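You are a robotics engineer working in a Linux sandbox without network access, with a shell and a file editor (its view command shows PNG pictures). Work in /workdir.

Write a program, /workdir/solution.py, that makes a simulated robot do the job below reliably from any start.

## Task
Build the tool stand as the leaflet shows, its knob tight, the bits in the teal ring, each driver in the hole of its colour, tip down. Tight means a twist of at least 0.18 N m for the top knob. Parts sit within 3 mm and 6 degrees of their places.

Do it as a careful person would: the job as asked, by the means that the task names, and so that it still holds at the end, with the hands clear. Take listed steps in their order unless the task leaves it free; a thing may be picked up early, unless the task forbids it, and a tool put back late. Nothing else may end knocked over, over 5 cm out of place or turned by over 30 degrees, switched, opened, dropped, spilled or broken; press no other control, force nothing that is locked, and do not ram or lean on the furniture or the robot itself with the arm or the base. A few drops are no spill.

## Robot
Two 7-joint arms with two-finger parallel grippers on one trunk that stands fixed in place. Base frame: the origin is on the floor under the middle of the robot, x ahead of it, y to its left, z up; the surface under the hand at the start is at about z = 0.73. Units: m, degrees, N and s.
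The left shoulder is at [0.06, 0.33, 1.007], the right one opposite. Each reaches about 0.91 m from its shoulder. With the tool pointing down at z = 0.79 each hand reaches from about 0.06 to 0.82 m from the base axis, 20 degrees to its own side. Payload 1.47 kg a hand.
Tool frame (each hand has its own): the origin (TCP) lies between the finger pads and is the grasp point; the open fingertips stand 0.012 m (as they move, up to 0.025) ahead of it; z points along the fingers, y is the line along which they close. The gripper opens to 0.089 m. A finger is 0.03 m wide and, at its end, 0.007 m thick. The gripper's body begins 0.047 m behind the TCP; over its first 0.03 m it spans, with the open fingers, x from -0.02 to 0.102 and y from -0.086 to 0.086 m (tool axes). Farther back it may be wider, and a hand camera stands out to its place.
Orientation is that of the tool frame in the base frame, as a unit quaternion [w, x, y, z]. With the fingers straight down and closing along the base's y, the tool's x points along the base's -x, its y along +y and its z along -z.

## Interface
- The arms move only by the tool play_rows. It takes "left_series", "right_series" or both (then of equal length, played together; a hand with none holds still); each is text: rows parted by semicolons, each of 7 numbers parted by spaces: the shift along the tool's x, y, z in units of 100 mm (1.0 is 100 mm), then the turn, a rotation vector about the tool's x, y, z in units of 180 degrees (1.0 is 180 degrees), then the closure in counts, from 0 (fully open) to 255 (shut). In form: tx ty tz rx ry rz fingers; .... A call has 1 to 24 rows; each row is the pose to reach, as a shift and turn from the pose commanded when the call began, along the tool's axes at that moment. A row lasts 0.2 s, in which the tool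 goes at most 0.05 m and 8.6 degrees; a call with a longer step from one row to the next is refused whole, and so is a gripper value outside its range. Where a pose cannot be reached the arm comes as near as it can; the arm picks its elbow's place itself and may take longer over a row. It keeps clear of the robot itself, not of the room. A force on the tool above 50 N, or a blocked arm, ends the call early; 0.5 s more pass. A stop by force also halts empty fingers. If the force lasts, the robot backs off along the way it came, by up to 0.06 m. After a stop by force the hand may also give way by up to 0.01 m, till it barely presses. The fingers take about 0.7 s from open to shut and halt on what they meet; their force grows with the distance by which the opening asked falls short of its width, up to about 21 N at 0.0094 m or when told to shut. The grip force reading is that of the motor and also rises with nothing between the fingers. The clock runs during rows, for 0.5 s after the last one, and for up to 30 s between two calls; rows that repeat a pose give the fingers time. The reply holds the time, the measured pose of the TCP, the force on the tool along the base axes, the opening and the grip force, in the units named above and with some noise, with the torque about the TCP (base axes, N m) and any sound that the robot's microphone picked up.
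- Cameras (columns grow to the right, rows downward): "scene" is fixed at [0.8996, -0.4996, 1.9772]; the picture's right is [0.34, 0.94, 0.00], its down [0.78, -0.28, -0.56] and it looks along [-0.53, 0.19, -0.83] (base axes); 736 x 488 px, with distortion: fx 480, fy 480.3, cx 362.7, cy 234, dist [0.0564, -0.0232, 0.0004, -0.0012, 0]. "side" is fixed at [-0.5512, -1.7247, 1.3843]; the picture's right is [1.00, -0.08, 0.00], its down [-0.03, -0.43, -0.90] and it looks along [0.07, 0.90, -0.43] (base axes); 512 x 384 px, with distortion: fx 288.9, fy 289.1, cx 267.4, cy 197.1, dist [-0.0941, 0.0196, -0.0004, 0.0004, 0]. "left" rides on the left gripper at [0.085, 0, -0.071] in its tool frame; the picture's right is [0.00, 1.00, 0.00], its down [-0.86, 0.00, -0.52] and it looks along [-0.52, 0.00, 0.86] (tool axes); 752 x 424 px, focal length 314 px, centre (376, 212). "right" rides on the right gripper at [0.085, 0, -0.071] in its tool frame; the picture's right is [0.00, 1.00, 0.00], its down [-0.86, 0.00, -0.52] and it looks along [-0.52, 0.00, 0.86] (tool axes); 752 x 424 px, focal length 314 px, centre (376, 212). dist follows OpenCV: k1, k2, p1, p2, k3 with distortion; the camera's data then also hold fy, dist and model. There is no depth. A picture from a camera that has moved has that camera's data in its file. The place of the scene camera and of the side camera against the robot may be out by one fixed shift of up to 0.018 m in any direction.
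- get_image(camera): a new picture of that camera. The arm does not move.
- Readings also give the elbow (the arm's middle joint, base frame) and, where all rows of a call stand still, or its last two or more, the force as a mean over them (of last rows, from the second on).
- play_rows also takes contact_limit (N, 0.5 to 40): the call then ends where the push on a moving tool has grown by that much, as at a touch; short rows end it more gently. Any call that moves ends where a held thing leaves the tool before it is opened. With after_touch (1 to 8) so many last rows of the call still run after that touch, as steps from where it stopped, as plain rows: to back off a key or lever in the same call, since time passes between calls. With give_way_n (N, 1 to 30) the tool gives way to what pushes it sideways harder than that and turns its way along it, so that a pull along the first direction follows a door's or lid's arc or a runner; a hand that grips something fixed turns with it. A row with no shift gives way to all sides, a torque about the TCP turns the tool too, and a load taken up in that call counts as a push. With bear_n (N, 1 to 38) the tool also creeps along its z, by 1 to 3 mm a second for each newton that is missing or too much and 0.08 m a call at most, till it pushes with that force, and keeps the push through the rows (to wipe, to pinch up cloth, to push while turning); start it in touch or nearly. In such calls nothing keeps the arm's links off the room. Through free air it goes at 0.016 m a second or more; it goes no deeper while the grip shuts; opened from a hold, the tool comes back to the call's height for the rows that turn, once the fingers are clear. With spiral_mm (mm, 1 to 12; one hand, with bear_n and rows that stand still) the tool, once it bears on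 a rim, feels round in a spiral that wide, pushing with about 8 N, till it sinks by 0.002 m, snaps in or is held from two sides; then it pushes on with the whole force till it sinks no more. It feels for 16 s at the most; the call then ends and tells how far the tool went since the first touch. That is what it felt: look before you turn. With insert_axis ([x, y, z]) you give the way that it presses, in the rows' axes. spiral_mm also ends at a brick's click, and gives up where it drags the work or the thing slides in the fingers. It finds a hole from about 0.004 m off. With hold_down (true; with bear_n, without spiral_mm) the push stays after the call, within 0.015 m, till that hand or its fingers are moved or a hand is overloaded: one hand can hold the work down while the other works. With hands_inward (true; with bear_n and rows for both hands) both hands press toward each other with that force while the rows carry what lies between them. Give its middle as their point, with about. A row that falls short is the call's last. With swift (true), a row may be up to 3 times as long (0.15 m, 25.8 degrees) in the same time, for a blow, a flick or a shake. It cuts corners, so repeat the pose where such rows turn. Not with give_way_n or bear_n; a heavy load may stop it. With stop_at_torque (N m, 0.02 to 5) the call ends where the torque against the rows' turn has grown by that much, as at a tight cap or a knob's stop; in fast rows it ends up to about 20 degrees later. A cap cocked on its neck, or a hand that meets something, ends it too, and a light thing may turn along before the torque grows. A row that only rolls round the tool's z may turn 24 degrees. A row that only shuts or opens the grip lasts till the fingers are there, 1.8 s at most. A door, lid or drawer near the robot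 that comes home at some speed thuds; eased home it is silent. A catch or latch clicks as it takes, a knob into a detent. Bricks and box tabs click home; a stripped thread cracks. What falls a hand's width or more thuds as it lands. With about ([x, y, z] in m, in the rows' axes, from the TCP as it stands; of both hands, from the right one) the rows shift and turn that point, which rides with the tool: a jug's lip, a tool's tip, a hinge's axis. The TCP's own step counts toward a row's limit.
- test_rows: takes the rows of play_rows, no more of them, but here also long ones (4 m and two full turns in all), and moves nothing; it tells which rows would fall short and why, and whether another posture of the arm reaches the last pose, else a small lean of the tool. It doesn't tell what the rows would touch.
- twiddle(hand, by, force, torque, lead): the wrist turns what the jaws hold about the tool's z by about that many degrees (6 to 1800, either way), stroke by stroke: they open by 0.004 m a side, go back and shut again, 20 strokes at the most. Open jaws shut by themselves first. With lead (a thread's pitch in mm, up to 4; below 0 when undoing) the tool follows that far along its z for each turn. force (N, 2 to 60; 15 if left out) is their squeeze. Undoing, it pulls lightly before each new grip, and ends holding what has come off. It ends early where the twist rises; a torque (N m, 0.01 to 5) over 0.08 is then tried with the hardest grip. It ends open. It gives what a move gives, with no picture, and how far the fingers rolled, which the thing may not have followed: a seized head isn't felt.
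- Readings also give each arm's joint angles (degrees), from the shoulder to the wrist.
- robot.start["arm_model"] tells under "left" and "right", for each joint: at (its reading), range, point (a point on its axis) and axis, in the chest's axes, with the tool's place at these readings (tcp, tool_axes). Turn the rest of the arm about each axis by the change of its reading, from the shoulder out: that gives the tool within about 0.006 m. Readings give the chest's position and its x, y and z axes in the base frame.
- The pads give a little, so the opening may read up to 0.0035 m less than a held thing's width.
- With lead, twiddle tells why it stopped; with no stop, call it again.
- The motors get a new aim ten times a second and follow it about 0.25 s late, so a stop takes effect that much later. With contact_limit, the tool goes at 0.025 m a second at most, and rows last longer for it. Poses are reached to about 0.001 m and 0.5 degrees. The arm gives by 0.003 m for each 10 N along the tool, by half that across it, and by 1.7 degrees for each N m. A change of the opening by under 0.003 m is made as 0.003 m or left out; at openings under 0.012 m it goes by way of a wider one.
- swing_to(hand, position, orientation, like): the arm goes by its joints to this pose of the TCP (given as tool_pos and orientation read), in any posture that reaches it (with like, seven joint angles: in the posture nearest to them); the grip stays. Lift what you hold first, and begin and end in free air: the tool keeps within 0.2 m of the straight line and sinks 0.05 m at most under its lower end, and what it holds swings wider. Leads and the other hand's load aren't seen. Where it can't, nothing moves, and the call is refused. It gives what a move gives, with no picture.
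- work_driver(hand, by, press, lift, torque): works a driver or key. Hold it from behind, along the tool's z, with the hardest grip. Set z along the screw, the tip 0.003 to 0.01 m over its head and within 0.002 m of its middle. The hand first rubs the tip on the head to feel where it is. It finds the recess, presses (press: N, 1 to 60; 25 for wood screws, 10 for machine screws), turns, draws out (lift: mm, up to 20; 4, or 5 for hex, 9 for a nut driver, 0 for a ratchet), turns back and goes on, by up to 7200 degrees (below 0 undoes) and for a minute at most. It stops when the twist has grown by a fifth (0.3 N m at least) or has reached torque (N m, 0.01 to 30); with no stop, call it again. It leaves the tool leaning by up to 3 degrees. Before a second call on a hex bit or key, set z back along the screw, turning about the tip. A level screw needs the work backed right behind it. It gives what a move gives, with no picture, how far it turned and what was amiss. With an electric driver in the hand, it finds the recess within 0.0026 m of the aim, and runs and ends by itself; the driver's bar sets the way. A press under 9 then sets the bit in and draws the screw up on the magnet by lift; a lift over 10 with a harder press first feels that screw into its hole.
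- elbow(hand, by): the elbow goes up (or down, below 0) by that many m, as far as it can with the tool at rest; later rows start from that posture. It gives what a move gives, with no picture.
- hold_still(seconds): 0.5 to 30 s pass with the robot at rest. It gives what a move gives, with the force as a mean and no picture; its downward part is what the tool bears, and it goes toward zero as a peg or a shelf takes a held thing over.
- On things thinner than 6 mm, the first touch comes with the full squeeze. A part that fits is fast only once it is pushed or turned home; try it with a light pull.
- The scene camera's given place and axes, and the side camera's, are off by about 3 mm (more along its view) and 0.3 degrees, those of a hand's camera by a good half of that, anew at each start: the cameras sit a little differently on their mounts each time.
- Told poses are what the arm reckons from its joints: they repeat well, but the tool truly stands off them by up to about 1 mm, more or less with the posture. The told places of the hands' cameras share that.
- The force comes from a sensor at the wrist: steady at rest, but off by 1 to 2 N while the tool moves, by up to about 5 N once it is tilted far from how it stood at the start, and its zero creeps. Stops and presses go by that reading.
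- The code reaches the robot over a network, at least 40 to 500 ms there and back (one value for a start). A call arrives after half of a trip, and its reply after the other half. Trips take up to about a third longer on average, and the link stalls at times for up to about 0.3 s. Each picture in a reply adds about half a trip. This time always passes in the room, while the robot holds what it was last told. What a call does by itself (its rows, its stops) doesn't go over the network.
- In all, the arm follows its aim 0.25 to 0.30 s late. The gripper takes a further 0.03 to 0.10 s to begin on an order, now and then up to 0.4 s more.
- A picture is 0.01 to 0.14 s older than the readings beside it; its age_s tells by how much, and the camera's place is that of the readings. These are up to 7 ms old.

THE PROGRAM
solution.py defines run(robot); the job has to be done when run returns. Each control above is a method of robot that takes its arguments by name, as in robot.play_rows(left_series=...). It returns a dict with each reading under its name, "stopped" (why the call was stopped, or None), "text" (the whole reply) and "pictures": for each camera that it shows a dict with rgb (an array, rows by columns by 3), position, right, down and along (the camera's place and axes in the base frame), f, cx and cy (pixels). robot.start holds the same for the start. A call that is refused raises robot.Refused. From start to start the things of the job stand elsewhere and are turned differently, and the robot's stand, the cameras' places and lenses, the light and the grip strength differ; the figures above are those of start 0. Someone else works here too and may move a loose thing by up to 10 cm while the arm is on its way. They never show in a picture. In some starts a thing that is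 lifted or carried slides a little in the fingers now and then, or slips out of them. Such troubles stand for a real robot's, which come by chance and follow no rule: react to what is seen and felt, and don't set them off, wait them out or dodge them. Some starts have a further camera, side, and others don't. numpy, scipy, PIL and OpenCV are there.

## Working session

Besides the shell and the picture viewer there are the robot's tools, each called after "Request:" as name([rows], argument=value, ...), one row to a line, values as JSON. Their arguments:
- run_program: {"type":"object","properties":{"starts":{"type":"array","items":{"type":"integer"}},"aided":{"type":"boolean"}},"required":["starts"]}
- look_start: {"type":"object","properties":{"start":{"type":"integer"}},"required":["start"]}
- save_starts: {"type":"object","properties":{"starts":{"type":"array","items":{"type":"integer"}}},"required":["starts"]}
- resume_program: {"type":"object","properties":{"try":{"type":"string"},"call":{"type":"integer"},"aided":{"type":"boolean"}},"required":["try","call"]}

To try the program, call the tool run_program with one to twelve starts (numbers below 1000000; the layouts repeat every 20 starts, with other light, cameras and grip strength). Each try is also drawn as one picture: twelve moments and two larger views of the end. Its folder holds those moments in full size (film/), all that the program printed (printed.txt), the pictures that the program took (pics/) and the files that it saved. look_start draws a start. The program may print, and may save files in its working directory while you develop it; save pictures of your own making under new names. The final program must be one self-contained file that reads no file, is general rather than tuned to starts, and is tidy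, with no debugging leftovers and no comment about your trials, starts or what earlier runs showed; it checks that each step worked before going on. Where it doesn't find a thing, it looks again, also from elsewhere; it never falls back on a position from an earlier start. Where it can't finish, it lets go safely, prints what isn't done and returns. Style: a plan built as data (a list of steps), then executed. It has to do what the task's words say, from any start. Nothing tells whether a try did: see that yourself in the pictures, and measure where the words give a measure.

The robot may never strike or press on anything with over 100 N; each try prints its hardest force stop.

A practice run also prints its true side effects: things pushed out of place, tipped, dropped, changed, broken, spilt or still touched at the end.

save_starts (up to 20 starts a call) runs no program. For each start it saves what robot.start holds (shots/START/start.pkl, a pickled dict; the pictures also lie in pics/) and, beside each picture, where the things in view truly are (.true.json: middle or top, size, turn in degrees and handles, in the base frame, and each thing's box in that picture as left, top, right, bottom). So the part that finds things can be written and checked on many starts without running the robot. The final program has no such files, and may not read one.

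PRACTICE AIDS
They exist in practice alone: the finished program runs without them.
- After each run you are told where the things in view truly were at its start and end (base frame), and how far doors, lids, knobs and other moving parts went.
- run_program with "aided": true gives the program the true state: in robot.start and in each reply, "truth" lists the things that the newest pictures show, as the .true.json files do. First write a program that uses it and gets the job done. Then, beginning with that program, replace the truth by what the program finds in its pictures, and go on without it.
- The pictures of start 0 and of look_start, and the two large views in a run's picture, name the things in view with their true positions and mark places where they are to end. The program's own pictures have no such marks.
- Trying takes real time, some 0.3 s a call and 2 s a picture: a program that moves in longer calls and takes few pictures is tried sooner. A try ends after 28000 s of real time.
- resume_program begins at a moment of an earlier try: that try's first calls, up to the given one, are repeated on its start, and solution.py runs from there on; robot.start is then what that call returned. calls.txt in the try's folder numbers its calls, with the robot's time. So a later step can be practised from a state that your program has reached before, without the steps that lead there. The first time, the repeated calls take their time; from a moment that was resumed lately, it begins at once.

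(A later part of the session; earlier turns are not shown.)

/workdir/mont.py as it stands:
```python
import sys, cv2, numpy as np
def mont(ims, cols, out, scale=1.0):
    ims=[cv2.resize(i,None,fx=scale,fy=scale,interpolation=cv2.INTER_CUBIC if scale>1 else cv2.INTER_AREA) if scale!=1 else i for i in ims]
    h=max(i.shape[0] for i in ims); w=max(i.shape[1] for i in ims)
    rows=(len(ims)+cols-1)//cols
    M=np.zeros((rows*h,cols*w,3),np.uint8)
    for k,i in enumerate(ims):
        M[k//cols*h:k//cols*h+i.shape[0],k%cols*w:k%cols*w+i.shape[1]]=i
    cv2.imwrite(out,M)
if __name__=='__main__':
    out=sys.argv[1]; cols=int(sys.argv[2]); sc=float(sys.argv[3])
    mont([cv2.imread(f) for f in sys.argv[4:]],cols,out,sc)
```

```bash
cd /workdir && cat src/g_skills.py
```

```text
# ---------------------------------------------------------------- choosing how to hold a part

STEEPEST = 62


@dataclass(frozen=True)
class Seat:
    """Where a part belongs: a place (mm) on a host, how far above it the part begins to go in, and how near is home."""
    host: str
    place: tuple
    depth: float
    slack: float = 2.5

    def pose(self, bench):
        return bench.parts[self.host].pose @ shift(*np.array(self.place) * MM)


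def hold_of(kind, grip, about):
    """The part's pose in the tool's frame; a round part is taken to be turned as suits the tool."""
    return inverse(grip.grasp(about * kind.keyed))


def ways_to_seat(bench, arm, kind, grip, hold, seat, relief):
    """The costs and turns at which a part so held can go into its seat, the best first."""
    hand, ways = grip.hand(grip.release), []
    for about in ([0] if kind.keyed else range(0, 360, 10)) if slant_of(hold) < 35 else []:
        tool = seat.pose(bench) @ turn(Z, about) @ inverse(hold)
        cost = arm.strain(tool) + arm.strain(raised(tool, seat.depth * MM + 0.02))
        if cost < np.inf:
            ways.append((cost + relief.crowding(carry(tool, hand)), about))
    return sorted(way for way in ways if way[0] < np.inf)


def choose_turn(bench, arm, kind, grip, hold, seat, relief, lead=()):
    """The best of the ways to seat a part that the arm can follow after these leading poses, or None."""
    start, wound = (lead[-1], arm.winding(lead[-1])) if lead else (arm.pose, arm.wound)
    points, tried = np.r_[grip.hand(grip.release), carry(hold, kind.shape.points)], []
    for _, about in ways_to_seat(bench, arm, kind, grip, hold, seat, relief):
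        if len(tried) < 6 and all(abs(wrapped(about - other)) > 25 for other in tried):
            tried.append(about)
            tool = seat.pose(bench) @ turn(Z, about) @ inverse(hold)
            over = raised(tool, seat.depth * MM + 0.012)
            if arm.can_follow([*lead, *route(arm, start, over, wound, relief, points), *between(over, tool)]):
                return about
    return None


def ways_to_receive(kind, grip, hold):
    """The costs, grips and turns with which a second hand can take a part so held; only odd grips leave it room."""
    ways, turned = [], heading_of(inverse(hold))
    for taking, about in itertools.product(kind.grips if grip in kind.odd_grips else [], (turned, turned + 180)):
        hand = taking.hand(taking.gape)
        room = min(distance_from_hand(opening, carry(hold @ taking.grasp(about) @ shift(z=-back), hand))
                   for opening in (grip.width * MM, grip.release) for back in (0, 0.02))
        if room > 2 * MM:
            ways.append((taking.cost + 4 * MM / room, taking, about))
    return ways


def lean_to_lay(kind, grip, hold):
    """The first of a part's leans at which it can be put on a table when so held, or None."""
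    for lean in kind.leans:
        tool = turn(Y, lean) @ inverse(hold)
        lowest = carry(turn(Y, lean), kind.shape.points)[:, 2].min()
        if slant_of(tool) <= STEEPEST and carry(tool, grip.hand(grip.release))[:, 2].min() > lowest - 0.5 * MM:
            return lean
    return None


@lru_cache(None)
def detour(kind, grip):
    """The cost of getting from this grip to a better one, by way of the other hand or the table."""
    hold = hold_of(kind, grip, 0)
    if ways_to_receive(kind, grip, hold):
        return 22
    lean = lean_to_lay(kind, grip, hold)
    return np.inf if lean is None else 34 + 4 * kind.leans.index(lean) * (not kind.is_rod)


def way_in(part, grip, tool, relief):
    """From which shift the open fingers can slide on to the part, if possible from above; or None."""
    hand = carry(tool, hand_points(grip.gape))
    up = unit(Z - tool[:3, 1] * tool[2, 1])
    directions = [carry(turn(tool[:3, 1], side * degrees), up) for degrees in range(0, 76, 15) for side in (-1, 1)][1:]
    clear = min(part.points[:, 2].max() - hand[:, 2].min(), 0.025) + 5 * MM
    return relief.way_out(hand, [way for way in directions if way @ tool[:3, 2] < -0.3], clear)


def ways_to_pick(bench, part, seat, relief):
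    """The costs, arms, grips and turns with which a part can be picked up, and whether it can then be seated at once."""
    kind, options, onward = part.kind, [], {}
    for grip, about in itertools.product([*kind.grips, *kind.odd_grips], range(0, 360, 10)):
        tool = part.pose @ grip.grasp(about)
        if slant_of(tool) > STEEPEST or abs(tool[2, 1]) > 0.5:
            continue
        strains = {arm: arm.strain(tool) + arm.strain(raised(tool, 0.06)) + 0.5 * bench.resting(arm) for arm in bench.arms}
        room = relief.crowding(carry(tool, grip.hand(grip.gape))) if min(strains.values()) < np.inf else np.inf
        for arm, strain in strains.items():
            cost = strain + room + grip.cost + 10 * abs(tool[2, 1]) + slant_of(tool) / 30
            if cost < np.inf:
                key = arm, grip, about * kind.keyed
                if key not in onward:
                    onward[key] = ways_to_seat(bench, arm, kind, grip, hold_of(kind, grip, about), seat, relief)
                options += [(cost + seating, arm, grip, about, True) for seating, _ in onward[key][:1]]
                options.append((cost + detour(kind, grip), arm, grip, about, False))
    return sorted((option for option in options if option[0] < np.inf), key=lambda option: option[0])


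def choose_pick(bench, part, seat):
    """The arm, grip, turn and way in with which a part is best picked up on its way to its seat."""
    kind, relief, tried = part.kind, bench.relief(part), []
    for cost, arm, grip, about, direct in ways_to_pick(bench, part, seat, relief):
        if len(tried) > 30 or any((direct, arm, grip.tilt) == other[:3] and abs(wrapped(about - other[3])) < 25 for other in tried):
            continue
        tool = part.pose @ grip.grasp(about)
        way = way_in(part, grip, tool, relief)
        log("option", round(cost, 1), direct, arm.side, about, grip, None if way is None else way / MM)
        if way is not None:
            tried.append((direct, arm, grip.tilt, about))
            bench.make_way(arm)
            lead = bench.way_to(arm, shift(*way) @ tool, grip.gape) + [tool]
            if arm.can_follow(lead) and not (
                    direct and choose_turn(bench, arm, kind, grip, hold_of(kind, grip, about), seat, relief, lead) is None):
                return arm, grip, about, way
    raise lose(part, f"there is no room to grip the {part.name}")


# ---------------------------------------------------------------- taking parts and putting them down

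MEETING_PLACE = (0.37, 0.0, 0.96)


def lose(part, text):
    part.state = "lost"
    part.misses.append(part.middle)
    return Mishap(text)


def close_on(arm, part, grip, about):
    """Shuts the fingers; tells whether they hold the part, and if so notes how."""
    arm.open_to(0)
    log("gripped", arm.opening, arm.force)
    if not max(0.77 * grip.width, grip.width - 4.5) < arm.opening / MM < grip.width + 2:
        return False
    hold, gripped = hold_of(part.kind, grip, about), np.array([0, 0, grip.height * MM])
    hold[:3, 3] += (carry(inverse(arm.pose) @ part.pose, gripped) - carry(hold, gripped)) * (1, 0, 1)
    part.state, arm.load, arm.grip, arm.hold = "held", part, grip, hold
    return True


def look_before_gripping(bench, arm, part):
    """Sees where a part is from just above it; a rod that has fallen is known better from the looks that found it."""
    if part.state == "racked":
        bench.track_rack(bench.look(arm))
    elif not part.kind.is_rod:
        picture = bench.look(arm)
        if not bench.track([part], [picture], RESTING, 0.55):
            raise lose(part, f"the {part.name} is not where it was")
        turned = best_turn(part.shape, part.pose, [picture], bench.bodies(part)) if part.kind.keyed else part.pose
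        if np.degrees(np.linalg.norm(step_between(part.pose, turned)[3:])) > 10:
            part.pose = turned
            raise Mishap(f"the {part.name} is turned another way than it seemed")


def pick(bench, part, arm, grip, about, way):
    hover = raised(shift(*way) @ part.pose @ grip.grasp(about), (7 if part.kind.is_rod else 25) * MM)
    bench.travel(arm, hover, grip.gape)
    look_before_gripping(bench, arm, part)
    target, relief = part.pose @ grip.grasp(about), bench.relief(part)
    grazing = carry(target, hand_points(grip.gape))[:, 2].min() < part.points[:, 2].min() + 1.5 * MM
    poses = between(arm.pose, shift(*way) @ target, stride=4 * MM)
    poses += between(poses[-1], shift(*4 * MM * unit(way)) @ target, stride=4 * MM)
    poses += between(poses[-1], raised(target, -1.2 * MM * grazing), stride=(1 if grazing else 4) * MM)
    if arm.follow(poses, contact_limit=5) and distance_between(arm.pose, target) > 2.5 * MM:
        raise lose(part, f"the fingers met something on their way to the {part.name}")
    if not close_on(arm, part, grip, about):
        wrong_end = part.kind is BIT and MM < arm.opening < grip.width * MM
        arm.open_to(grip.gape)
        if not wrong_end:
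            raise lose(part, f"the fingers missed the {part.name}")
        part.pose, part.state = part.pose @ shift(z=part.kind.height * MM) @ turn(Y, 180), "loose"
        raise Mishap(f"the {part.name} lies the other way round")
    part.misses.clear()
    if part.kind.is_rod and lean_of(part.pose) < 25:
        lift = max(0.02, relief.shortfall(carry(part.pose, [(0, 0, 0)])) + 8 * MM) * part.pose[:3, 2]
    else:
        bench.back_out(arm)
        lift = 0.02 * Z
    arm.move(shift(*lift) @ arm.pose, stride=0.01)
    check_hold(bench, arm)


def check_hold(bench, arm, picture=None):
    """Makes sure that the part is still held, and sees how far it has slid; a rod hardly shows between the pads."""
    part = arm.load
    if not arm.still_holds:
        raise Mishap(f"the {part.name} slipped out of the fingers")
    if not part.kind.is_rod:
        picture, doubt = picture or bench.look(arm), (2, 1, 2, 2, 2, 2) if part.kind.keyed else (2, 0.2, 2, 0.3, 3, 0.01)
        found = fit_about(picture.tool @ shift(z=0.015), [Body(part.shape, picture.tool @ arm.hold)], [picture], doubt)
        if found.support > 0.5:
            arm.hold = inverse(picture.tool) @ found.pose @ picture.tool @ arm.hold


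def meet(bench, giver):
    """Holds the part out where the other hand can take it; returns that hand's grip and turn, or None."""
    taker, options = bench.other(giver), []
    for cost, grip, about in ways_to_receive(giver.load.kind, giver.grip, giver.hold):
        taken = giver.hold @ grip.grasp(about)
        for heading, tilt in itertools.product(range(0, 360, 15), range(-90, 91, 15)):
            given = tool_at(MEETING_PLACE, heading, tilt)
            tools = (giver, given), (taker, given @ taken), (taker, given @ taken @ shift(z=-0.1))
            awkward = sum(arm.strain(tool) + (slant_of(tool) / 45) ** 2 + 4 * arm.sense * tool[1, 2] for arm, tool in tools)
            options.append((cost + awkward, given, given @ taken, grip, about))
    for cost, given, taken, grip, about in sorted(options, key=lambda option: option[0])[:20]:
        log("meeting", round(cost, 1), given[:3, 2], taken[:3, 2], about, grip)
        bench.make_way(giver)
        if cost < np.inf and giver.can_follow(bench.way_to(giver, given)):
            bench.fly(giver, given)
            if taker.can_follow(bench.way_to(taker, taken @ shift(z=-0.1)) + between(taken @ shift(z=-0.1), taken)):
                return grip, about
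    return None


def hand_over(bench, giver, grip, about):
    """The other hand takes the part by its top, so that it can be put in upright."""
    part, taker = giver.load, bench.other(giver)
    check_hold(bench, giver)
    part.pose = giver.pose @ giver.hold
    target = part.pose @ grip.grasp(about)
    bench.fly(taker, target @ shift(z=-0.1), grip.gape)
    taker.move(target @ shift(z=-0.035))
    met = taker.move(target, stride=3 * MM, contact_limit=6) and distance_between(taker.pose, target) > 3 * MM
    if met or not close_on(taker, part, grip, about):
        taker.open_to(grip.gape)
        taker.move(taker.pose @ shift(z=-0.1))
        return put_down(bench, giver)
    giver.load = None
    giver.open_to(giver.grip.release)
    giver.move(giver.pose @ shift(z=-0.015), stride=5 * MM)
    giver.move(giver.pose @ shift(z=-0.08))
    check_hold(bench, taker)


def let_go(arm, state):
    part = arm.load
    part.pose, part.state, arm.load = arm.pose @ arm.hold, state, None
    arm.open_to(arm.grip.release)
    arm.move(raised(arm.pose, 0.045), stride=0.01)


def put_down(bench, arm):
    """Sets the held part on the open mat, a keyed part turned as on the post."""
    check_hold(bench, arm)
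    part, kind, relief = arm.load, arm.load.kind, bench.relief()
    lean, rim = lean_to_lay(kind, arm.grip, arm.hold), max(kind.radius, kind.height / 2) * MM + 0.025
    places = grid(bench.post, *((low + rim, high - rim) for low, high in MAT), 0.02)
    worth = np.minimum(relief.room(places), rim + 0.07) - 0.1 * np.linalg.norm(places - arm.shoulder - 0.3 * X, axis=1)
    points, options = arm.outline(arm.grip.release), []
    for place, heading in itertools.product(places[np.argsort(-worth)[:6]], range(0, 360, 15) if lean is not None else []):
        pose = shift(*place) @ turn(Z, heading) @ turn(Y, lean) @ shift(z=-kind.height / 2 * MM)
        tool = pose @ inverse(arm.hold)
        tool = raised(tool, TABLE + MM - carry(tool, points)[:, 2].min())
        askew = abs(wrapped(heading - yaw_of(bench.base.pose))) * kind.keyed
        options.append((arm.strain(tool) + relief.crowding(carry(tool, points)) + askew / 15, tool))
    bench.make_way(arm)
    for cost, tool in sorted(options, key=lambda option: option[0])[:12]:
        if cost < np.inf and arm.can_follow(bench.way_to(arm, tool)):
            bench.fly(arm, raised(tool, 0.015))
            arm.move(raised(tool, -4 * MM), stride=1.5 * MM, contact_limit=4)
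            return let_go(arm, "lost")
    raise Mishap(f"there is no room to put the {part.name} down")


def take(bench, part, seat):
    """Gets the part into a hand that can seat it; returns that arm and the turn at which it does."""
    for _ in range(8):
        arm = next((arm for arm in bench.arms if arm.load is part), None)
        if arm is None:
            if part.state == "lost":
                find_again(bench, part)
            arm, *choice = choose_pick(bench, part, seat)
            if seat.host == "base":
                bench.measure_stand(arm)
            pick(bench, part, arm, *choice)
        bench.make_way(arm)
        about = choose_turn(bench, arm, part.kind, arm.grip, arm.hold, seat, bench.relief())
        if about is not None:
            return arm, about
        meeting = meet(bench, arm)
        hand_over(bench, arm, *meeting) if meeting else put_down(bench, arm)
    raise Mishap(f"no grip on the {part.name} suits its seat")


# ---------------------------------------------------------------- putting parts in place

def bring(bench, part, seat):
    """Carries the part to just above its seat and looks at both; returns the arm and the tool's pose once it is in."""
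    arm, about = take(bench, part, seat)
    on_seat = turn(Z, about) @ inverse(arm.hold)
    bench.travel(arm, raised(seat.pose(bench) @ on_seat, seat.depth * MM + 0.012))
    picture = bench.look(arm)
    check_hold(bench, arm, picture)
    if seat.host == "rack":
        bench.track_rack(picture)
    elif not part.kind.keyed:
        if not bench.track_stand([picture]):
            bench.measure_stand(bench.other(arm))
            bench.travel(arm, raised(seat.pose(bench) @ on_seat, seat.depth * MM + 0.012))
        elif part.kind.is_rod:
            bench.track([bench.parts[seat.host]], [picture], (0.5, 0.5, 0.3, 0.05, 0.05, 1))
    return arm, seat.pose(bench) @ turn(Z, about) @ inverse(arm.hold)


def gap_over(arm, seated):
    return (arm.pose[2, 3] - seated[2, 3]) / MM


def lower(arm, seated, depth):
    """Lowers the held part until it bears; returns how far (mm) it stays above its seat, below 0 if it met nothing."""
    poses = between(arm.pose, raised(seated, (depth + 3) * MM), stride=3 * MM)
    poses += between(poses[-1], raised(seated, 3 * MM), stride=(1.5 if depth < 20 else 3) * MM)
    poses += between(poses[-1], raised(seated, -7 * MM), stride=1 * MM)
    stop = arm.follow(poses, contact_limit=5)
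    log("lower", bool(stop), (arm.pose[:3, 3] - seated[:3, 3]) / MM, arm.force, arm.torque)
    return gap_over(arm, seated)


def lower_on(arm, seated):
    """A bump on the way stops a part that is free to go on, so it is lowered again as long as it sinks."""
    gap, before = gap_over(arm, seated), np.inf
    while 1.5 < gap < before - 0.7 and arm.still_holds:
        arm.move(raised(arm.pose, -(gap + 7) * MM), stride=(1 if gap < 10 else 2) * MM, contact_limit=6)
        gap, before = gap_over(arm, seated), gap
        log("lower on", (arm.pose[:3, 3] - seated[:3, 3]) / MM, arm.force, arm.torque)
    return gap


def feel_round(arm, width):
    """Feels round for the opening with the held part."""
    arm.follow([arm.pose] * 2, bear_n=8, spiral_mm=width, insert_axis=(-arm.pose[2, :3]).tolist())
    log("spiral", arm.force, arm.torque)


def withdraw(bench, arm, seated, seat, text):
    """Lifts a part off a seat that it did not go into. It is put down so that it is taken anew; a driver goes by the rack."""
    part = arm.load
    arm.move(raised(arm.pose, max(seat.depth - gap_over(arm, seated) + 8, 5) * MM), stride=5 * MM)
    if part.kind is not DRIVER or seat.host == "rack":
        put_down(bench, arm)
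    return Mishap(f"the {part.name} {text}")


def insert(bench, part, seat, state):
    arm, seated = bring(bench, part, seat)
    lower(arm, seated, seat.depth)
    gap = lower_on(arm, seated)
    if gap > seat.slack and arm.still_holds:
        feel_round(arm, 2 if part.kind is DRIVER else 3.5)
        gap = lower_on(arm, seated)
    if not arm.still_holds:
        raise Mishap(f"the {part.name} slipped out of the fingers")
    if not -5.5 < gap < seat.slack:
        raise withdraw(bench, arm, seated, seat, "did not go home")
    let_go(arm, state)
    part.pose = seat.pose(bench)
    return arm


def check_placed(bench, arm, part, seat):
    """Sees that a part of the stand sits on the post, if need be from elsewhere."""
    others = bench.views_of(bench.post, 0.175, bench.nearest_arms(bench.post))
    for picture in itertools.chain([bench.look(arm)], others):
        bench.track_stand([picture])
        seen = bench.track([part], [picture], (1, 1, 2, 0.1, 0.1, 2 if part.kind.keyed else 0.01), 0.45)
        if seen and distance_between(part.pose, seat.pose(bench)) < 3 * MM:
            part.pose = part.pose if part.kind.keyed else seat.pose(bench)
            return
        part.pose = seat.pose(bench)
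    raise lose(part, f"the {part.name} is not seen in its place")


def twist(bench, arm, by):
    """Turns the held knob on its thread; tells whether it has come tight."""
    reply = arm.read(bench.robot.twiddle(hand=arm.side, by=by, force=15, torque=KNOB_TORQUE, lead=np.copysign(KNOB_PITCH, by)))
    log("twist", reply["stopped"])
    return "torque asked" in (reply["stopped"] or "")
```

```bash
cd /workdir && cat src/h_plan.py devhook.py build.py sm.sh v/inject.py v/x.py v/tilts.py; nproc
```

```text
# ---------------------------------------------------------------- the steps

def survey(bench, step):
    if bench.base.pose is None or bench.rack.pose is None:
        find_fixtures(bench)
    find_leaflet(bench)
    find_loose(bench)


def is_in_place(bench, part, seat):
    """Finds the part if it is lost; it may have fallen into its seat."""
    if part.state == "lost":
        find_again(bench, part)
        if distance_between(part.pose, seat.pose(bench)) < 2.5 * MM and lean_of(part.pose) < 5:
            part.pose, part.state = seat.pose(bench), "placed"
    return part.state == "placed"


def stack(bench, step):
    part = bench.parts[step.part]
    if not is_in_place(bench, part, step.seat):
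        check_placed(bench, insert(bench, part, step.seat, "placed"), part, step.seat)


def screw_on(bench, step):
    """The knob meets its thread some way above its seat, and is tight only if it has run all the way down."""
    part, seat = bench.parts[step.part], step.seat
    arm, seated = bring(bench, part, seat)
    if lower(arm, seated, seat.depth) > KNOB_THREAD + 1.3:
        feel_round(arm, 3)
    if not (arm.still_holds and abs(gap_over(arm, seated) - KNOB_THREAD) < 3):
        raise withdraw(bench, arm, seated, seat, "did not meet its thread")
    if not (any(twist(bench, arm, 1800) for _ in range(3)) and abs(gap_over(arm, seated)) < seat.slack):
        for _ in range(2):
            twist(bench, arm, -1800)
        arm.open_to(0)
        raise withdraw(bench, arm, seated, seat, "did not come tight on its seat")
    let_go(arm, "placed")
    part.pose = seat.pose(bench)
    bench.track_stand([bench.look(arm)])


def read_hole_colours(bench, step):
    disc = bench.parts["colour disc"]
    rings = [carry(disc.pose, np.c_[polar(8.1, np.arange(0, 360, 15)) + hole, np.full(24, 6)] * MM) for hole in DRIVER_HOLES]
    place = disc.pose[:3, 3]
    bench.hole_colours = bench.read_colours([lambda picture, ring=ring: ring for ring in rings],
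                                            bench.views_of(place, 0.12, bench.nearest_arms(place)))


def handle_spots(driver, picture):
    """Points of a driver's handle that face the camera."""
    axis = carry(driver.pose, np.outer(np.arange(66, 108, 2), Z) * MM)
    return axis + 4.6 * MM * unit((picture.eye - axis) * (1, 1, 0))


def read_driver_colours(bench, step):
    drivers = [part for part in bench.parts.values() if part.kind is DRIVER]

    def pictures():
        place = np.mean([driver.pose[:3, 3] for driver in drivers], 0) + 0.08 * Z
        for picture in bench.views_of(place - 0.05 * X, 0.12, bench.nearest_arms(place), (15, 50, 100)):
            bench.track_rack(picture)
            yield picture

    for driver, name in zip(drivers, bench.read_colours([partial(handle_spots, driver) for driver in drivers], pictures())):
        driver.colour = name


def note_bench(bench, step):
    record_bench(bench, step.part)


def fit_bit(bench, step):
    part = bench.parts[step.part]
    if not is_in_place(bench, part, step.seat):
        insert(bench, part, step.seat, "placed")


def fit_driver(bench, step):
    """A driver is put in the stand only straight from the rack, which sets it true in the fingers."""
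    part = next(part for part in bench.parts.values() if part.colour == bench.hole_colours[step.part])
    if not is_in_place(bench, part, step.seat):
        if part.state != "racked":
            insert(bench, part, Seat("rack", tuple(part.slot[:3, 3] / MM), 48, 20), "racked")
        insert(bench, part, step.seat, "placed")


def inspect(bench, step):
    rods = [part for part in bench.in_state("placed") if part.kind.is_rod]
    tops = np.array([carry(rod.pose, (0, 0, 0.7 * rod.kind.height * MM)) + 5 * MM * way for rod in rods for way in (X, -X, Y, -Y)])
    pictures = list(bench.visit(bench.choose_views(tops, [tops.mean(0)], 4, bench.airspace(), bench.bodies())).values())
    bench.track_stand(pictures)
    log("INSPECT", [picture.number for picture in pictures])
    for rod in rods:
        found = best_rod([Outlines(picture, rod.kind, bench.bodies(rod)) for picture in pictures], in_hole(rod.kind, rod.pose), [])
        log("   ", rod.name, round(found.support, 2), round(lean_of(found.pose)))


# ---------------------------------------------------------------- the plan

TRIES, ROUNDS = 6, 3


@dataclass(frozen=True, eq=False)
class Step:
    """The steps that follow can go on without one that may wait."""
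    text: str
    action: callable
    part: object = None
    seat: Seat = None
    may_wait: bool = False


def on_post(height):
    return Seat("base", (0, 0, BASE_TOP + height), STUD_TOP - BASE_TOP - height)


PLAN = [
    Step("find the parts", survey),
    Step("put the well disc on the post", stack, "well disc", on_post(0)),
    Step("put the spacer tube on the post", stack, "spacer tube", on_post(28)),
    Step("put the colour disc on the post", stack, "colour disc", on_post(58)),
    Step("read the colours of the holes", read_hole_colours),
    Step("put the teal ring on the post", stack, "teal ring", on_post(80)),
    Step("screw the knob tight", screw_on, "knob", Seat("teal ring", (0, 0, 22), 8)),
    Step("read the colours of the drivers", read_driver_colours),
    Step("note how the bench looks before the bits", note_bench, BIT),
    *[Step(f"put bit {6 - k} in the teal ring", fit_bit, f"bit {6 - k}",
           Seat("teal ring", (*BIT_HOLES[hole], BIT_SEAT), 6, 3.2), may_wait=True)
      for k, hole in enumerate((1, 0, 2, 5, 3, 4))],
    Step("note how the bench looks before the drivers", note_bench, DRIVER),
    *[Step(f"put the matching driver in hole {hole + 1}", fit_driver, hole,
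           Seat("colour disc", (*DRIVER_HOLES[hole], DRIVER_SEAT), 60), may_wait=True)
      for hole in (1, 2, 0, 3, 7, 4, 6, 5)],
    Step("see that all bits and drivers stand in their holes", inspect, may_wait=True),
]


def recover(bench):
    """Notes what has left a hand, and takes empty hands up from the work."""
    for arm in bench.arms:
        if arm.load is not None and not arm.still_holds:
            part, arm.load = arm.load, None
            part.pose, part.state = arm.pose @ arm.hold, "lost"
        if arm.load is None and not bench.resting(arm):
            bench.back_out(arm)
            arm.move(raised(arm.pose, 0.04), stride=0.01)


def free_hands(bench):
    """Puts down what is still held; where no room is found for it, it is set on whatever is below."""
    for arm in bench.arms:
        try:
            if arm.load is not None:
                put_down(bench, arm)
        except Mishap:
            arm.move(raised(arm.pose, TABLE - arm.pose[2, 3]), stride=4 * MM, contact_limit=4)
            let_go(arm, "lost")


def attempt(bench, step):
    log("==", step.text)
    log(dump(bench))
    for _ in range(TRIES):
        try:
            step.action(bench, step)
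            return True
        except Mishap as mishap:
            print(f"{step.text}: {mishap}")
            recover(bench)
    free_hands(bench)
    return False


def run(robot):
    bench, undone = Bench(robot), list(PLAN)
    for _ in range(ROUNDS):
        for step in list(undone):
            if attempt(bench, step):
                undone.remove(step)
            elif not step.may_wait:
                break
    for arm in bench.arms:
        bench.rest(arm)
    for step in undone:
        print("not done:", step.text)


# ================= development hook
import os as _os, pickle as _pk, time as _time, traceback as _tb
SC = np.array([1e3] * 3 + [57.3] * 3)
np.set_printoptions(suppress=True, precision=2, linewidth=200)
_f = open("log.txt", "w")
def log(*a):
    if a != (None,): _print(*a, file=_f, flush=True)
_NAMES = {"teal ring": "bit ring", "knob": "top knob"}
class _Rec:
    def __init__(s, r):
        s.r, s.start, s.Refused, s.n, s.last, s.move = r, r.start, r.Refused, globals().get("OFFSET", 0), r.start, globals().get("OFFSET", 0)
        if "left" not in r.start.get("pictures", {}):
            s.start = dict(r.start, pictures={c: r.get_image(camera=c)["pictures"][c] for c in ("left", "right")}); s.n += 2
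    def __getattr__(s, name):
        def call(**kw):
            s.n += 1
            try: rep = getattr(s.r, name)(**kw)
            except s.Refused as e:
                log(f"   #{s.n} REFUSED {name} {str(e)[:200]}"); raise
            if name == "get_image":
                c = kw["camera"]
                p = dict(rep["pictures"][c]); p["rgb"] = cv2.imencode(".png", p["rgb"])[1]
                a = _B[0].arms[c == "right"]
                _pk.dump({"pic": p, "opening": s.last.get(c + "_opening"), "mount": a.mount, "side": c,
                          "truth": rep.get("truth"), "world": {b.name: (b.pose, b.state) for b in _B[0].parts.values()},
                          "colours": {b.name: b.colour for b in _B[0].parts.values()}, "hold": a.hold, "load": a.load and a.load.name}, open(f"p{s.n:03d}.pkl", "wb"))
                extra = ""
                for q in _B[0].parts.values():
                    if q.state == "lost" and q.slot is None and q.pose is not None:
                        extra += "".join(f" TRUE {t['centre']} tilt {t['tilt']}" for t in rep.get("truth") or [] if _NAMES.get(q.name, q.name) == t["name"])
                if a.load is not None and rep.get("truth"):
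                    T = a.pose @ a.hold; mid = carry(T, (0, 0, a.load.kind.height / 2 * MM))
                    word = _NAMES.get(a.load.name, {"bit": "spare bit", "dri": "driver"}.get(a.load.name[:3], a.load.name))
                    ts = [t for t in rep["truth"] if word in t["name"]]
                    if ts:
                        t = min(ts, key=lambda t: np.linalg.norm(t["centre"] - mid)); d = (t["centre"] - mid) @ a.pose[:3, :3] / MM
                        extra = f"TRUE-held(tool) {d.round(1)} tilt {t['tilt']} mine {lean_of(T):.0f} dyaw {wrapped(t['yaw'] + 90 - yaw_of(T)):.0f}"
                for q in _B[0].in_state("lost", "loose"):
                    if q.kind.stout and rep.get("truth"):
                        known = [b.middle for b in _B[0].bodies(q)]
                        for t in rep["truth"]:
                            if ("spare" if q.kind is BIT else "driver") in t["name"] and min(np.linalg.norm(k - t["centre"]) for k in known) > 0.006:
                                extra += f" TRUE {t['centre']} tilt {t['tilt']}"
                log(f"   #{s.n} pic {c}", extra)
            elif name != "test_rows":
                s.last, s.move = rep, s.n
                h = kw.get("hand") or ("left" if "left_series" in kw else "right")
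                extra = [l for l in rep["text"].split("\n") if not l.startswith(("time", "left_", "right_", "chest", "stopped")) and "joints allow" not in l]
                rows = kw.get(h + "_series", "").count(";") + 1
                stop = (rep["stopped"] or "").replace("the force on the tool changed by as much as was asked", "CONTACT").split("; the commanded")[0]
                log(f"   #{s.n} t{rep['time']:.0f} {name[:4]}{rows} {h[0]} {rep[h+'_tool_pos']} o{rep[h+'_opening']} F{rep[h+'_wrist_force']} J{[round(j) for j in rep[h+'_joint angles']]}", stop, *extra)
            else:
                if "fall short" in rep["text"]: log(f"   #{s.n} test", rep["text"][:200])
            return rep
        return call
_B = []
def dump(bench):
    d = {"arms": [({k: v for k, v in vars(a).items() if k in ("mount", "closure", "bias", "hold")}, a.load and a.load.name, a.grip and vars(a.grip)) for a in bench.arms],
         "more": {b.name: {k: v for k, v in vars(b).items() if k not in ("shape", "kind")} for b in bench.parts.values()},
         "holes": bench.hole_colours, "leaflet": bench.leaflet.pose, "dir": _os.getcwd(),
         "record": bench.record and ([(a.side, p) for a, p in bench.record.views], {k: (p.source, p.number) for k, p in bench.record.pictures.items()}, {q.name: p for q, p in bench.record.poses.items()})}
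    _pk.dump(d, open(f"s{bench.robot.move:03d}.pkl", "wb")); log(f"   state s{bench.robot.move:03d}")
def restore(bench, f):
    d = _pk.load(open("/workdir/runs/" + f, "rb"))
    for n, v in d["more"].items():
        vars(getattr(bench, n) if n in ("base", "rack") else bench.parts[n]).update(v)
    for a, (v, load, seen) in zip(bench.arms, d["arms"]):
        vars(a).update(v); a.load = load and bench.parts[load]; a.grip = seen and Grip(**seen)
        a.read(bench.robot.start)
    bench.hole_colours = d["holes"]; bench.leaflet.pose = d.get("leaflet")
    if bench.post is not None: bench.ground = ground_round(bench.post, bench.leaflet.pose if bench.leaflet.pose is not None else shift(*bench.post + 0.125 * X))
    if d.get("record"):
        v, pics, poses = d["record"]; P = {}
        for k, (src, n) in pics.items():
            src = src or f.split("/")[0]
            e = _pk.load(open(f"/workdir/runs/{src}/p{n:03d}.pkl", "rb"))
            P[k] = Picture(dict(e["pic"], rgb=cv2.imdecode(e["pic"]["rgb"], 1)), e["mount"], e["opening"]); P[k].source, P[k].number = src, n
        bench.record = Record([(bench.arms[a == "right"], p) for a, p in v], P, {bench.parts[n]: p for n, p in poses.items()})
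_look = Arm.look
def _look2(s):
    p = _look(s); p.number, p.source = s.robot.n, None
    return p
Arm.look = _look2
_init = Bench.__init__
def _init2(s, r):
    _init(s, r); _B.append(s)
    if globals().get("STATE"): restore(s, STATE)
Bench.__init__ = _init2
_run = run
_print = print
def print(*a, **k):
    _print(*a, **k); log("PRINT", *a)
def run(robot):
    t = _time.time(); c = _time.process_time()
    try:
        _run(_Rec(robot))
    except Exception:
        log(_tb.format_exc()); _print(_tb.format_exc()[-600:])
    log("real", round(_time.time() - t), "cpu", round(_time.process_time() - c))
import glob,sys,re
s=''.join(open(f).read() for f in sorted(glob.glob('/workdir/src/[a-z]_*.py')))
if 'final' in sys.argv:
    s=''.join(l for l in s.splitlines(True) if not l.strip().startswith('log('))
else:
    s+=open('/workdir/devhook.py').read()
    for a in sys.argv[1:]: s+='\n'+open(a).read()
open('/workdir/solution.py','w').write(s); compile(s,'solution.py','exec')
#!/bin/bash
# summary of a run: mishaps, finder lines, timing
for d in runs/$1*; do echo "## $d $(grep -E '^real' $d/log.txt)"
awk '/^==/{step=$0; sub(/== /,"",step)} / pic /{ if (match($0,/TRUE \[.*/)) t=substr($0,RSTART)} /left the tool/&&/#/&&!/PRINT/{print "SLIP", step, $1,$3,$5,$6,$7, substr($0,index($0,"stopped in"),18)} /^(DROP|suspect|PRINT|spiral|twist)/{print} /^found/{print $0, t; t=""} /Error|Traceback/{print} /^INSPECT/{i=1;s="";next} i&&/^    (bit|driver)/{s=s" "$3"/"$4} END{print "INSPECT" s}' $d/log.txt | sed 's/np.float64//g; s/PRINT [^:]*:/!!/; s/  */ /g; s/; the commanded.*//; s/stopped on its way.*/slip/' | cut -c1-${W:-150}; done
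# fault injection: each listed part is let fall once on its first carry
_rng=np.random.default_rng(globals().get('SEED',1)); _done=set(); _fly=Bench.fly
def _fly2(s, arm, end, opening=None):
    p=arm.load
    if p is None or p.name in _done or not any(p.name.startswith(w) for w in DROPS) or _rng.uniform()>globals().get('RATE',1):
        if p is not None: _done.add(p.name)
        return _fly(s, arm, end, opening)
    _done.add(p.name)
    poses=s.way_to(arm,end); k=min(21,int(len(poses)*_rng.uniform(*globals().get('SPAN',(0.1,0.8)))))
    rows=arm.rows(poses[:k+2]); key=list(rows)[0]; c=int(255*(1-(arm.grip.width+14)/88.8))
    rr=[r if i<k else r.rsplit(' ',1)[0]+f' {c}' for i,r in enumerate(rows[key].split(';'))]
    arm.read(s.robot.play_rows(**{key:';'.join(rr)})); arm.open_to(0)
    log("DROP",p.name,((poses[k]@arm.hold)[:3,3]-s.post)/MM)
    raise Mishap("dropped on purpose")
Bench.fly=_fly2
_att=attempt
def attempt(bench, step):
    if not _att(bench, step):
        _print("FAILED", step.text)
        for a in bench.arms:
            if a.load: a.load=None; a.open_to(0.05)
        for q in bench.in_state("lost","held"): q.state="gone"
    return True
PLAN[:]=PLAN[:1]
import glob,pickle,sys,numpy as np
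for dd in sorted(glob.glob(f'runs/{sys.argv[1]}_start*')):
    T={}
    for f in sorted(glob.glob(dd+'/p[0-9]*.pkl'))[-45:]:
        d=pickle.load(open(f,'rb')); post=d['world']['base'][0][:3,3]
        for t in d['truth'] or []:
            v=np.array(t['centre'])-post
            if np.hypot(*v[:2])<0.07:
                if 'spare' in t['name'] and abs(v[2]-.116)<.004: T['b',round(np.degrees(np.arctan2(v[1],v[0]))/60)%6]=t['tilt']
                if 'driver' in t['name'] and abs(v[2]-.083)<.006: T['d',round(np.degrees(np.arctan2(v[1],v[0]))/45)%8]=t['tilt']
    print(dd,[T[k] for k in sorted(T) if k[0]=='b'],[T[k] for k in sorted(T) if k[0]=='d'])
print(d['truth'][0])
2
```

```bash
cd /workdir && cat lg.sh dev.py v/t_views.py | head -120; grep -n "TRUE-held" -A1 runs/022_start10/log.txt | head -40
```

```text
#!/bin/bash
# lg.sh RUN START from to : compact log
awk -v a="$2" -v b="$3" '$0~a{p=1} p{print} p&&b!=""&&$0~b{exit}' runs/$1/log.txt | sed 's/np.float64//g; s/ F\[/ F[/; s/stopped in //; s/(right hand)//; s/(left hand)//' | cut -c1-${W:-150}
import glob, cv2, numpy as np, pickle
from mont import mont
exec(''.join(open(f).read() for f in sorted(glob.glob('src/[a-z]_*.py'))))
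def load(f): return pickle.load(open(f,'rb'))['pic']
def draw(pic,items,k=3,pad=15,gain=1.5,box=None):
    im=(255*(np.clip(pic.rgb[...,::-1],0,255)/255)**(1/gain)).astype(np.uint8)
    U=[pic.trace(pic.edges_of(s,p),p)[0] for s,p in items]; U=np.concatenate(U) if U else np.zeros((0,2))
    if box is None:
        lo=np.maximum(U.min(0)-pad,0).astype(int); hi=(U.max(0)+pad).astype(int)
    else: lo,hi=np.array(box[:2]),np.array(box[2:])
    im=cv2.resize(im[lo[1]:hi[1],lo[0]:hi[0]],None,fx=k,fy=k,interpolation=cv2.INTER_CUBIC)
    for u in U: cv2.circle(im,tuple((((u-lo+0.5)*k-0.5)*16).astype(int).tolist()),14,(0,0,255),-1,cv2.LINE_AA,4)
    return im[::-1,::-1].copy()
np.set_printoptions(suppress=True, precision=2, linewidth=200)
SC=np.array([1e3]*3+[57.3]*3)
def log(*a): print(*a)
def rp(run,n,start='*'):
    d=pickle.load(open(glob.glob(f'runs/{run:03d}_start{start}/p{n:03d}.pkl')[0],'rb'))
    pic=Picture(dict(d['pic'],rgb=cv2.imdecode(d['pic']['rgb'],1)),d['mount'],d['opening'])
    b=d['world']['base'][0]
    pic.balance((0.5,0) if b is None else b[:3,3])
    return pic,d
def full(pic,items=(),k=1,gain=1.3): return draw(pic,items,k=k,gain=gain,box=(0,0,752,424))
import sys,time; sys.path.insert(0,'/workdir')
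exec(open('dev.py').read())
class R:
    start=pickle.load(open('shots/1/start.pkl','rb'))
def mk(f):
    b=Bench(R); d=pickle.load(open(f,'rb'))
    for n,v in d['more'].items(): vars(b.parts[n]).update(v)
    return b
if __name__=='__main__':
    b=mk('runs/012_start1/s100.pkl'); b.visit=lambda v:{}
    for k in (BIT,DRIVER):
        t=time.time(); record_bench(b,k); print(time.time()-t)
        for a,p in b.record.views: print(a.side,((p[:3,3]-b.post)/MM).round(),((carry(p,CAMERA_MOUNT[:3,3])-b.post)/MM).round(),round(heading_of(p)),round(lean_of(p@DOWN)),round(a.strain(p),1))
43:   #28 pic left TRUE-held(tool) [ 1.7 -0.1 -0.6] tilt 0 mine 0 dyaw -0
44-  fit [''] [-0.1 -0.1  0.1 -0.4 -0.4 -0. ] 0.74 244
--
47:   #32 pic left TRUE-held(tool) [-2.3 -0.6  4.1] tilt 3 mine 1 dyaw -1
48-  fit [''] [-2.5  0.   4.2 -0.1  1.6 -0.5] 0.49 251
--
82:   #53 pic left TRUE-held(tool) [-1.3 -0.2 -0.1] tilt 0 mine 0 dyaw -176
83-  fit [''] [-0.8  0.   1.2 -0.2 -0.7 -0. ] 0.75 94
--
85:   #56 pic left TRUE-held(tool) [ 0.5 -1.  -1.6] tilt 1 mine 0 dyaw -164
86-  fit [''] [ 1.3 -0.  -1.8  0.  -0.8  0. ] 0.78 80
--
112:   #73 pic left TRUE-held(tool) [-0.8  0.  -1.1] tilt 0 mine 0 dyaw 0
113-  fit [''] [-0.  -0.  -0.3 -0.1  0.3  0.1] 0.71 402
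--
115:   #76 pic left TRUE-held(tool) [ 1.5 -1.5  5. ] tilt 0 mine 0 dyaw 2
116-  fit [''] [ 0.1  0.   5.8 -0.   0.  -1.7] 0.72 404
--
146:   #95 pic left TRUE-held(tool) [-0.5 -1.6 -0.4] tilt 0 mine 0 dyaw 0
147-  fit [''] [-0.1  0.1 -0.2 -0.  -0.3 -0.3] 0.74 251
--
149:   #98 pic left TRUE-held(tool) [ 0.4 -1.5 -0.7] tilt 0 mine 0 dyaw -1
150-  fit [''] [-0.2 -0.   0.3 -0.  -0.1 -0.1] 0.76 251
--
231:   #164 pic left TRUE-held(tool) [ 0.3 -0.6 -0.5] tilt 1 mine 0 dyaw -100
232-  fit ['base'] [ 0.8  0.7 -0.6 -0.  -0.   0.2] 0.77 543
--
249:   #177 pic left TRUE-held(tool) [-0.9 -0.2 -1. ] tilt 0 mine 0 dyaw -100
250-  fit ['base'] [ 0.3 -0.7 -0.2 -0.  -0.  -0. ] 0.76 540
--
269:   #192 pic left TRUE-held(tool) [ 1.7 -0.5 -1. ] tilt 1 mine 0 dyaw -91
270-  fit ['base'] [-1.1  0.4  0.2 -0.   0.  -0. ] 0.73 529
--
289:   #206 pic left TRUE-held(tool) [ 1.4 -0.8 -0.5] tilt 0 mine 0 dyaw 30
290-  fit ['base'] [-0.  -0.   0.3  0.   0.  -0.1] 0.79 457
--
309:   #221 pic right TRUE-held(tool) [1.9 0.6 0.4] tilt 0 mine 0 dyaw 79
310-  fit ['base'] [ 3.3 -1.5  0.2  0.  -0.  -0.3] 0.8 471
--
327:   #234 pic right TRUE-held(tool) [1.5 1.3 0.3] tilt 0 mine 0 dyaw 30
```

```bash
cd /workdir && ls runs | tr '\n' ' '; echo; for d in runs/0*; do awk -v d=$d '/^==/{step=$0} /TRUE-held/{ s=$0; sub(/.*\(tool\) \[/,"",s); sub(/\]/," ",s); split(s,a," "); if (a[1]*a[1]+a[3]*a[3]>9) print d, step, $1, s}' $d/log.txt 2>/dev/null; done | cut -c6-150 | head -70; cat runs/0*/log.txt | grep -c TRUE-held
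```

```text
012_start0 012_start1 012_start2 012_start4 013_start1 014_start1 015_start1 016_start5 017_start6 018_start10 018_start11 018_start12 018_start13 018_start14 018_start7 018_start8 018_start9 019_start7 020_start0 020_start14 020_start15 020_start19 020_start7 020_start8 022_start10 
012_start1 == put bit 1 in the teal ring #177  9.3 28.8 17.9  tilt 0 mine 0 dyaw -120
012_start1 == put bit 1 in the teal ring #179 10.2 28.3  4.5  tilt 0 mine 0 dyaw -121
012_start1 == put the matching driver in hole 5 #268  2.3 -1.8 42.2  tilt 2 mine 0 dyaw -16
012_start1 == put the matching driver in hole 5 #281  3.7 -0.8 -0.1  tilt 3 mine 0 dyaw -16
013_start1 == put bit 1 in the teal ring #159 25.2  4.6 19.5  tilt 0 mine 0 dyaw 80
015_start1 == put bit 6 in the teal ring #164  13.9  -0.6 -13.4  tilt 0 mine 90 dyaw -118
015_start1 == put bit 6 in the teal ring #169  13.4  -0.1 -12.7  tilt 45 mine 45 dyaw -127
015_start1 == put bit 6 in the teal ring #185  13.3   0.3 -13.1  tilt 45 mine 45 dyaw -127
016_start5 == put bit 6 in the teal ring #341 -3.   0.7 -0.9  tilt 1 mine 0 dyaw 46
016_start5 == put bit 6 in the teal ring #344 -3.8  0.1 -1.2  tilt 0 mine 0 dyaw 46
016_start5 == put bit 4 in the teal ring #471  1.7 -0.8  5.7  tilt 149 mine 32 dyaw -17
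016_start5 == put bit 2 in the teal ring #539  51.4 -60.8  23.2  tilt 0 mine 0 dyaw -9
016_start5 == put bit 1 in the teal ring #637  38.  -73.3  24.   tilt 0 mine 0 dyaw 22
016_start5 == put bit 1 in the teal ring #686  28.5 -37.5  20.2  tilt 0 mine 0 dyaw 29
016_start5 == put bit 1 in the teal ring #689 24.2 21.8 22.6  tilt 0 mine 0 dyaw -32
017_start6 == put bit 4 in the teal ring #299 1.2 0.2 7.5  tilt 1 mine 0 dyaw 27
017_start6 == put bit 4 in the teal ring #302  1.4 -1.   6.2  tilt 0 mine 0 dyaw 27
017_start6 == put bit 4 in the teal ring #310  0.9 -0.   8.6  tilt 0 mine 0 dyaw 25
017_start6 == put bit 4 in the teal ring #320  0.7 -0.9  7.2  tilt 5 mine 0 dyaw 26
017_start6 == put bit 3 in the teal ring #386 -2.3 -0.5 24.9  tilt 9 mine 0 dyaw -113
017_start6 == put bit 3 in the teal ring #441 -1.3  0.1  5.8  tilt 7 mine 0 dyaw -8
017_start6 == put bit 2 in the teal ring #516 35.1 30.1 23.3  tilt 90 mine 0 dyaw 141
017_start6 == put bit 1 in the teal ring #666 70.  13.1 24.1  tilt 90 mine 0 dyaw 171
017_start6 == put bit 1 in the teal ring #835  0.8 -0.1 -3.   tilt 46 mine 45 dyaw 110
017_start6 == put the matching driver in hole 3 #1099 -23.1  -0.4   2.7  tilt 89 mine 88 dyaw -5
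017_start6 == put the matching driver in hole 3 #1104 -23.1   0.4   3.   tilt 132 mine 45 dyaw 68
017_start6 == put the matching driver in hole 3 #1119 -23.4   0.9   2.7  tilt 132 mine 45 dyaw 67
017_start6 == put the matching driver in hole 3 #1133 -23.7  -0.1   2.7  tilt 132 mine 45 dyaw 68
017_start6 == put the matching driver in hole 4 #1242 -4.4 -0.8  1.2  tilt 43 mine 45 dyaw 127
017_start6 == put the matching driver in hole 4 #1254  2.9 -0.2 -2.1  tilt 1 mine 0 dyaw 122
017_start6 == put the matching driver in hole 4 #1262  5.4 -0.  -4.1  tilt 1 mine 0 dyaw 134
017_start6 == put the matching driver in hole 5 #1346 6.6 0.1 6.5  tilt 2 mine 0 dyaw 45
017_start6 == put the matching driver in hole 5 #1349  0.8 -1.2  6.6  tilt 3 mine 0 dyaw 46
017_start6 == put the matching driver in hole 5 #1357  0.1 -0.2  6.6  tilt 4 mine 0 dyaw 46
017_start6 == put the matching driver in hole 5 #1366 -1.3  0.3  4.5  tilt 2 mine 0 dyaw 45
017_start6 == put the matching driver in hole 6 #1458 -3.9  0.4 -4.1  tilt 92 mine 94 dyaw 179
018_start10 == put the colour disc on the post #70 -0.9 -0.3 19.6  tilt 0 mine 0 dyaw -3
018_start10 == put bit 1 in the teal ring #304 10.1 26.  19.5  tilt 17 mine 0 dyaw -112
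018_start10 == put the matching driver in hole 2 #356  5.2 -0.3 -0.7  tilt 2 mine 0 dyaw -40
018_start10 == put the matching driver in hole 3 #373 -3.4 -0.3  0.4  tilt 3 mine 0 dyaw -50
018_start10 == put the matching driver in hole 1 #390 3.1 0.7 0.6  tilt 1 mine 0 dyaw 110
018_start10 == put the matching driver in hole 8 #423  2.7 -1.3 -2.3  tilt 1 mine 0 dyaw 10
018_start10 == put the matching driver in hole 5 #439  2.7 -0.  -2.6  tilt 3 mine 0 dyaw -30
018_start10 == put the matching driver in hole 5 #447  5.2  1.1 -3.2  tilt 5 mine 0 dyaw -15
018_start11 == put bit 3 in the teal ring #337  2.9 -0.1 -1.3  tilt 90 mine 90 dyaw -178
018_start11 == put bit 3 in the teal ring #520  2.1  0.6 -3.   tilt 45 mine 45 dyaw 157
018_start11 == put bit 3 in the teal ring #524  1.2 -0.3 -4.1  tilt 0 mine 0 dyaw 125
018_start11 == put bit 1 in the teal ring #553  0.9  0.5 20.   tilt 0 mine 0 dyaw -6
018_start11 == put the matching driver in hole 4 #762 10.2  0.1 -4.7  tilt 6 mine 0 dyaw -44
018_start12 == put bit 4 in the teal ring #425  0.9 -0.8 -3.   tilt 47 mine 45 dyaw 33
018_start12 == put bit 4 in the teal ring #430  1.6  1.  -3.9  tilt 2 mine 0 dyaw 45
018_start12 == put bit 2 in the teal ring #459 128.  183.1 -79.5  tilt 0 mine 0 dyaw -110
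018_start12 == put bit 2 in the teal ring #462 -21.   25.1  19.5  tilt 0 mine 0 dyaw -5
018_start12 == put bit 1 in the teal ring #474 228.2  98.6 -78.3  tilt 0 mine 0 dyaw -80
018_start12 == put bit 1 in the teal ring #477 15.8 27.7 17.7  tilt 0 mine 0 dyaw -41
018_start12 == put the matching driver in hole 2 #524  6.2  0.7 -1.9  tilt 4 mine 0 dyaw 90
018_start12 == put the matching driver in hole 4 #580  4.4 -0.3 -3.6  tilt 3 mine 0 dyaw 46
018_start13 == put the teal ring on the post #94 -3.8  0.2 20.5  tilt 0 mine 0 dyaw -0
018_start13 == put bit 1 in the teal ring #263 -0.2 29.8 18.5  tilt 0 mine 0 dyaw -102
018_start13 == put the matching driver in hole 1 #347  3.   0.1 -0.3  tilt 2 mine 1 dyaw 61
018_start13 == put the matching driver in hole 4 #371  6.5 -0.6 -2.7  tilt 4 mine 0 dyaw 45
018_start14 == put bit 1 in the teal ring #283 -5.7 26.9 18.9  tilt 12 mine 0 dyaw -79
018_start14 == put the matching driver in hole 4 #394  4.3 -0.8 -2.6  tilt 2 mine 0 dyaw 73
018_start7 == put bit 1 in the teal ring #243  9.6 29.5 17.5  tilt 0 mine 0 dyaw -41
018_start8 == put bit 1 in the teal ring #237  4.2 30.5 18.3  tilt 0 mine 0 dyaw -59
018_start8 == put the matching driver in hole 3 #304 -3.7  0.5  1.5  tilt 3 mine 0 dyaw 60
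018_start8 == put the matching driver in hole 4 #344  4.4  1.  -2.3  tilt 3 mine 0 dyaw 45
018_start8 == put the matching driver in hole 4 #352  7.6 -0.  -2.5  tilt 6 mine 0 dyaw 46
018_start9 == put bit 2 in the teal ring #210 182.4 130.3 -77.2  tilt 0 mine 0 dyaw -112
018_start9 == put bit 2 in the teal ring #213 -15.5  27.7  17.1  tilt 0 mine 1 dyaw 31
516
```

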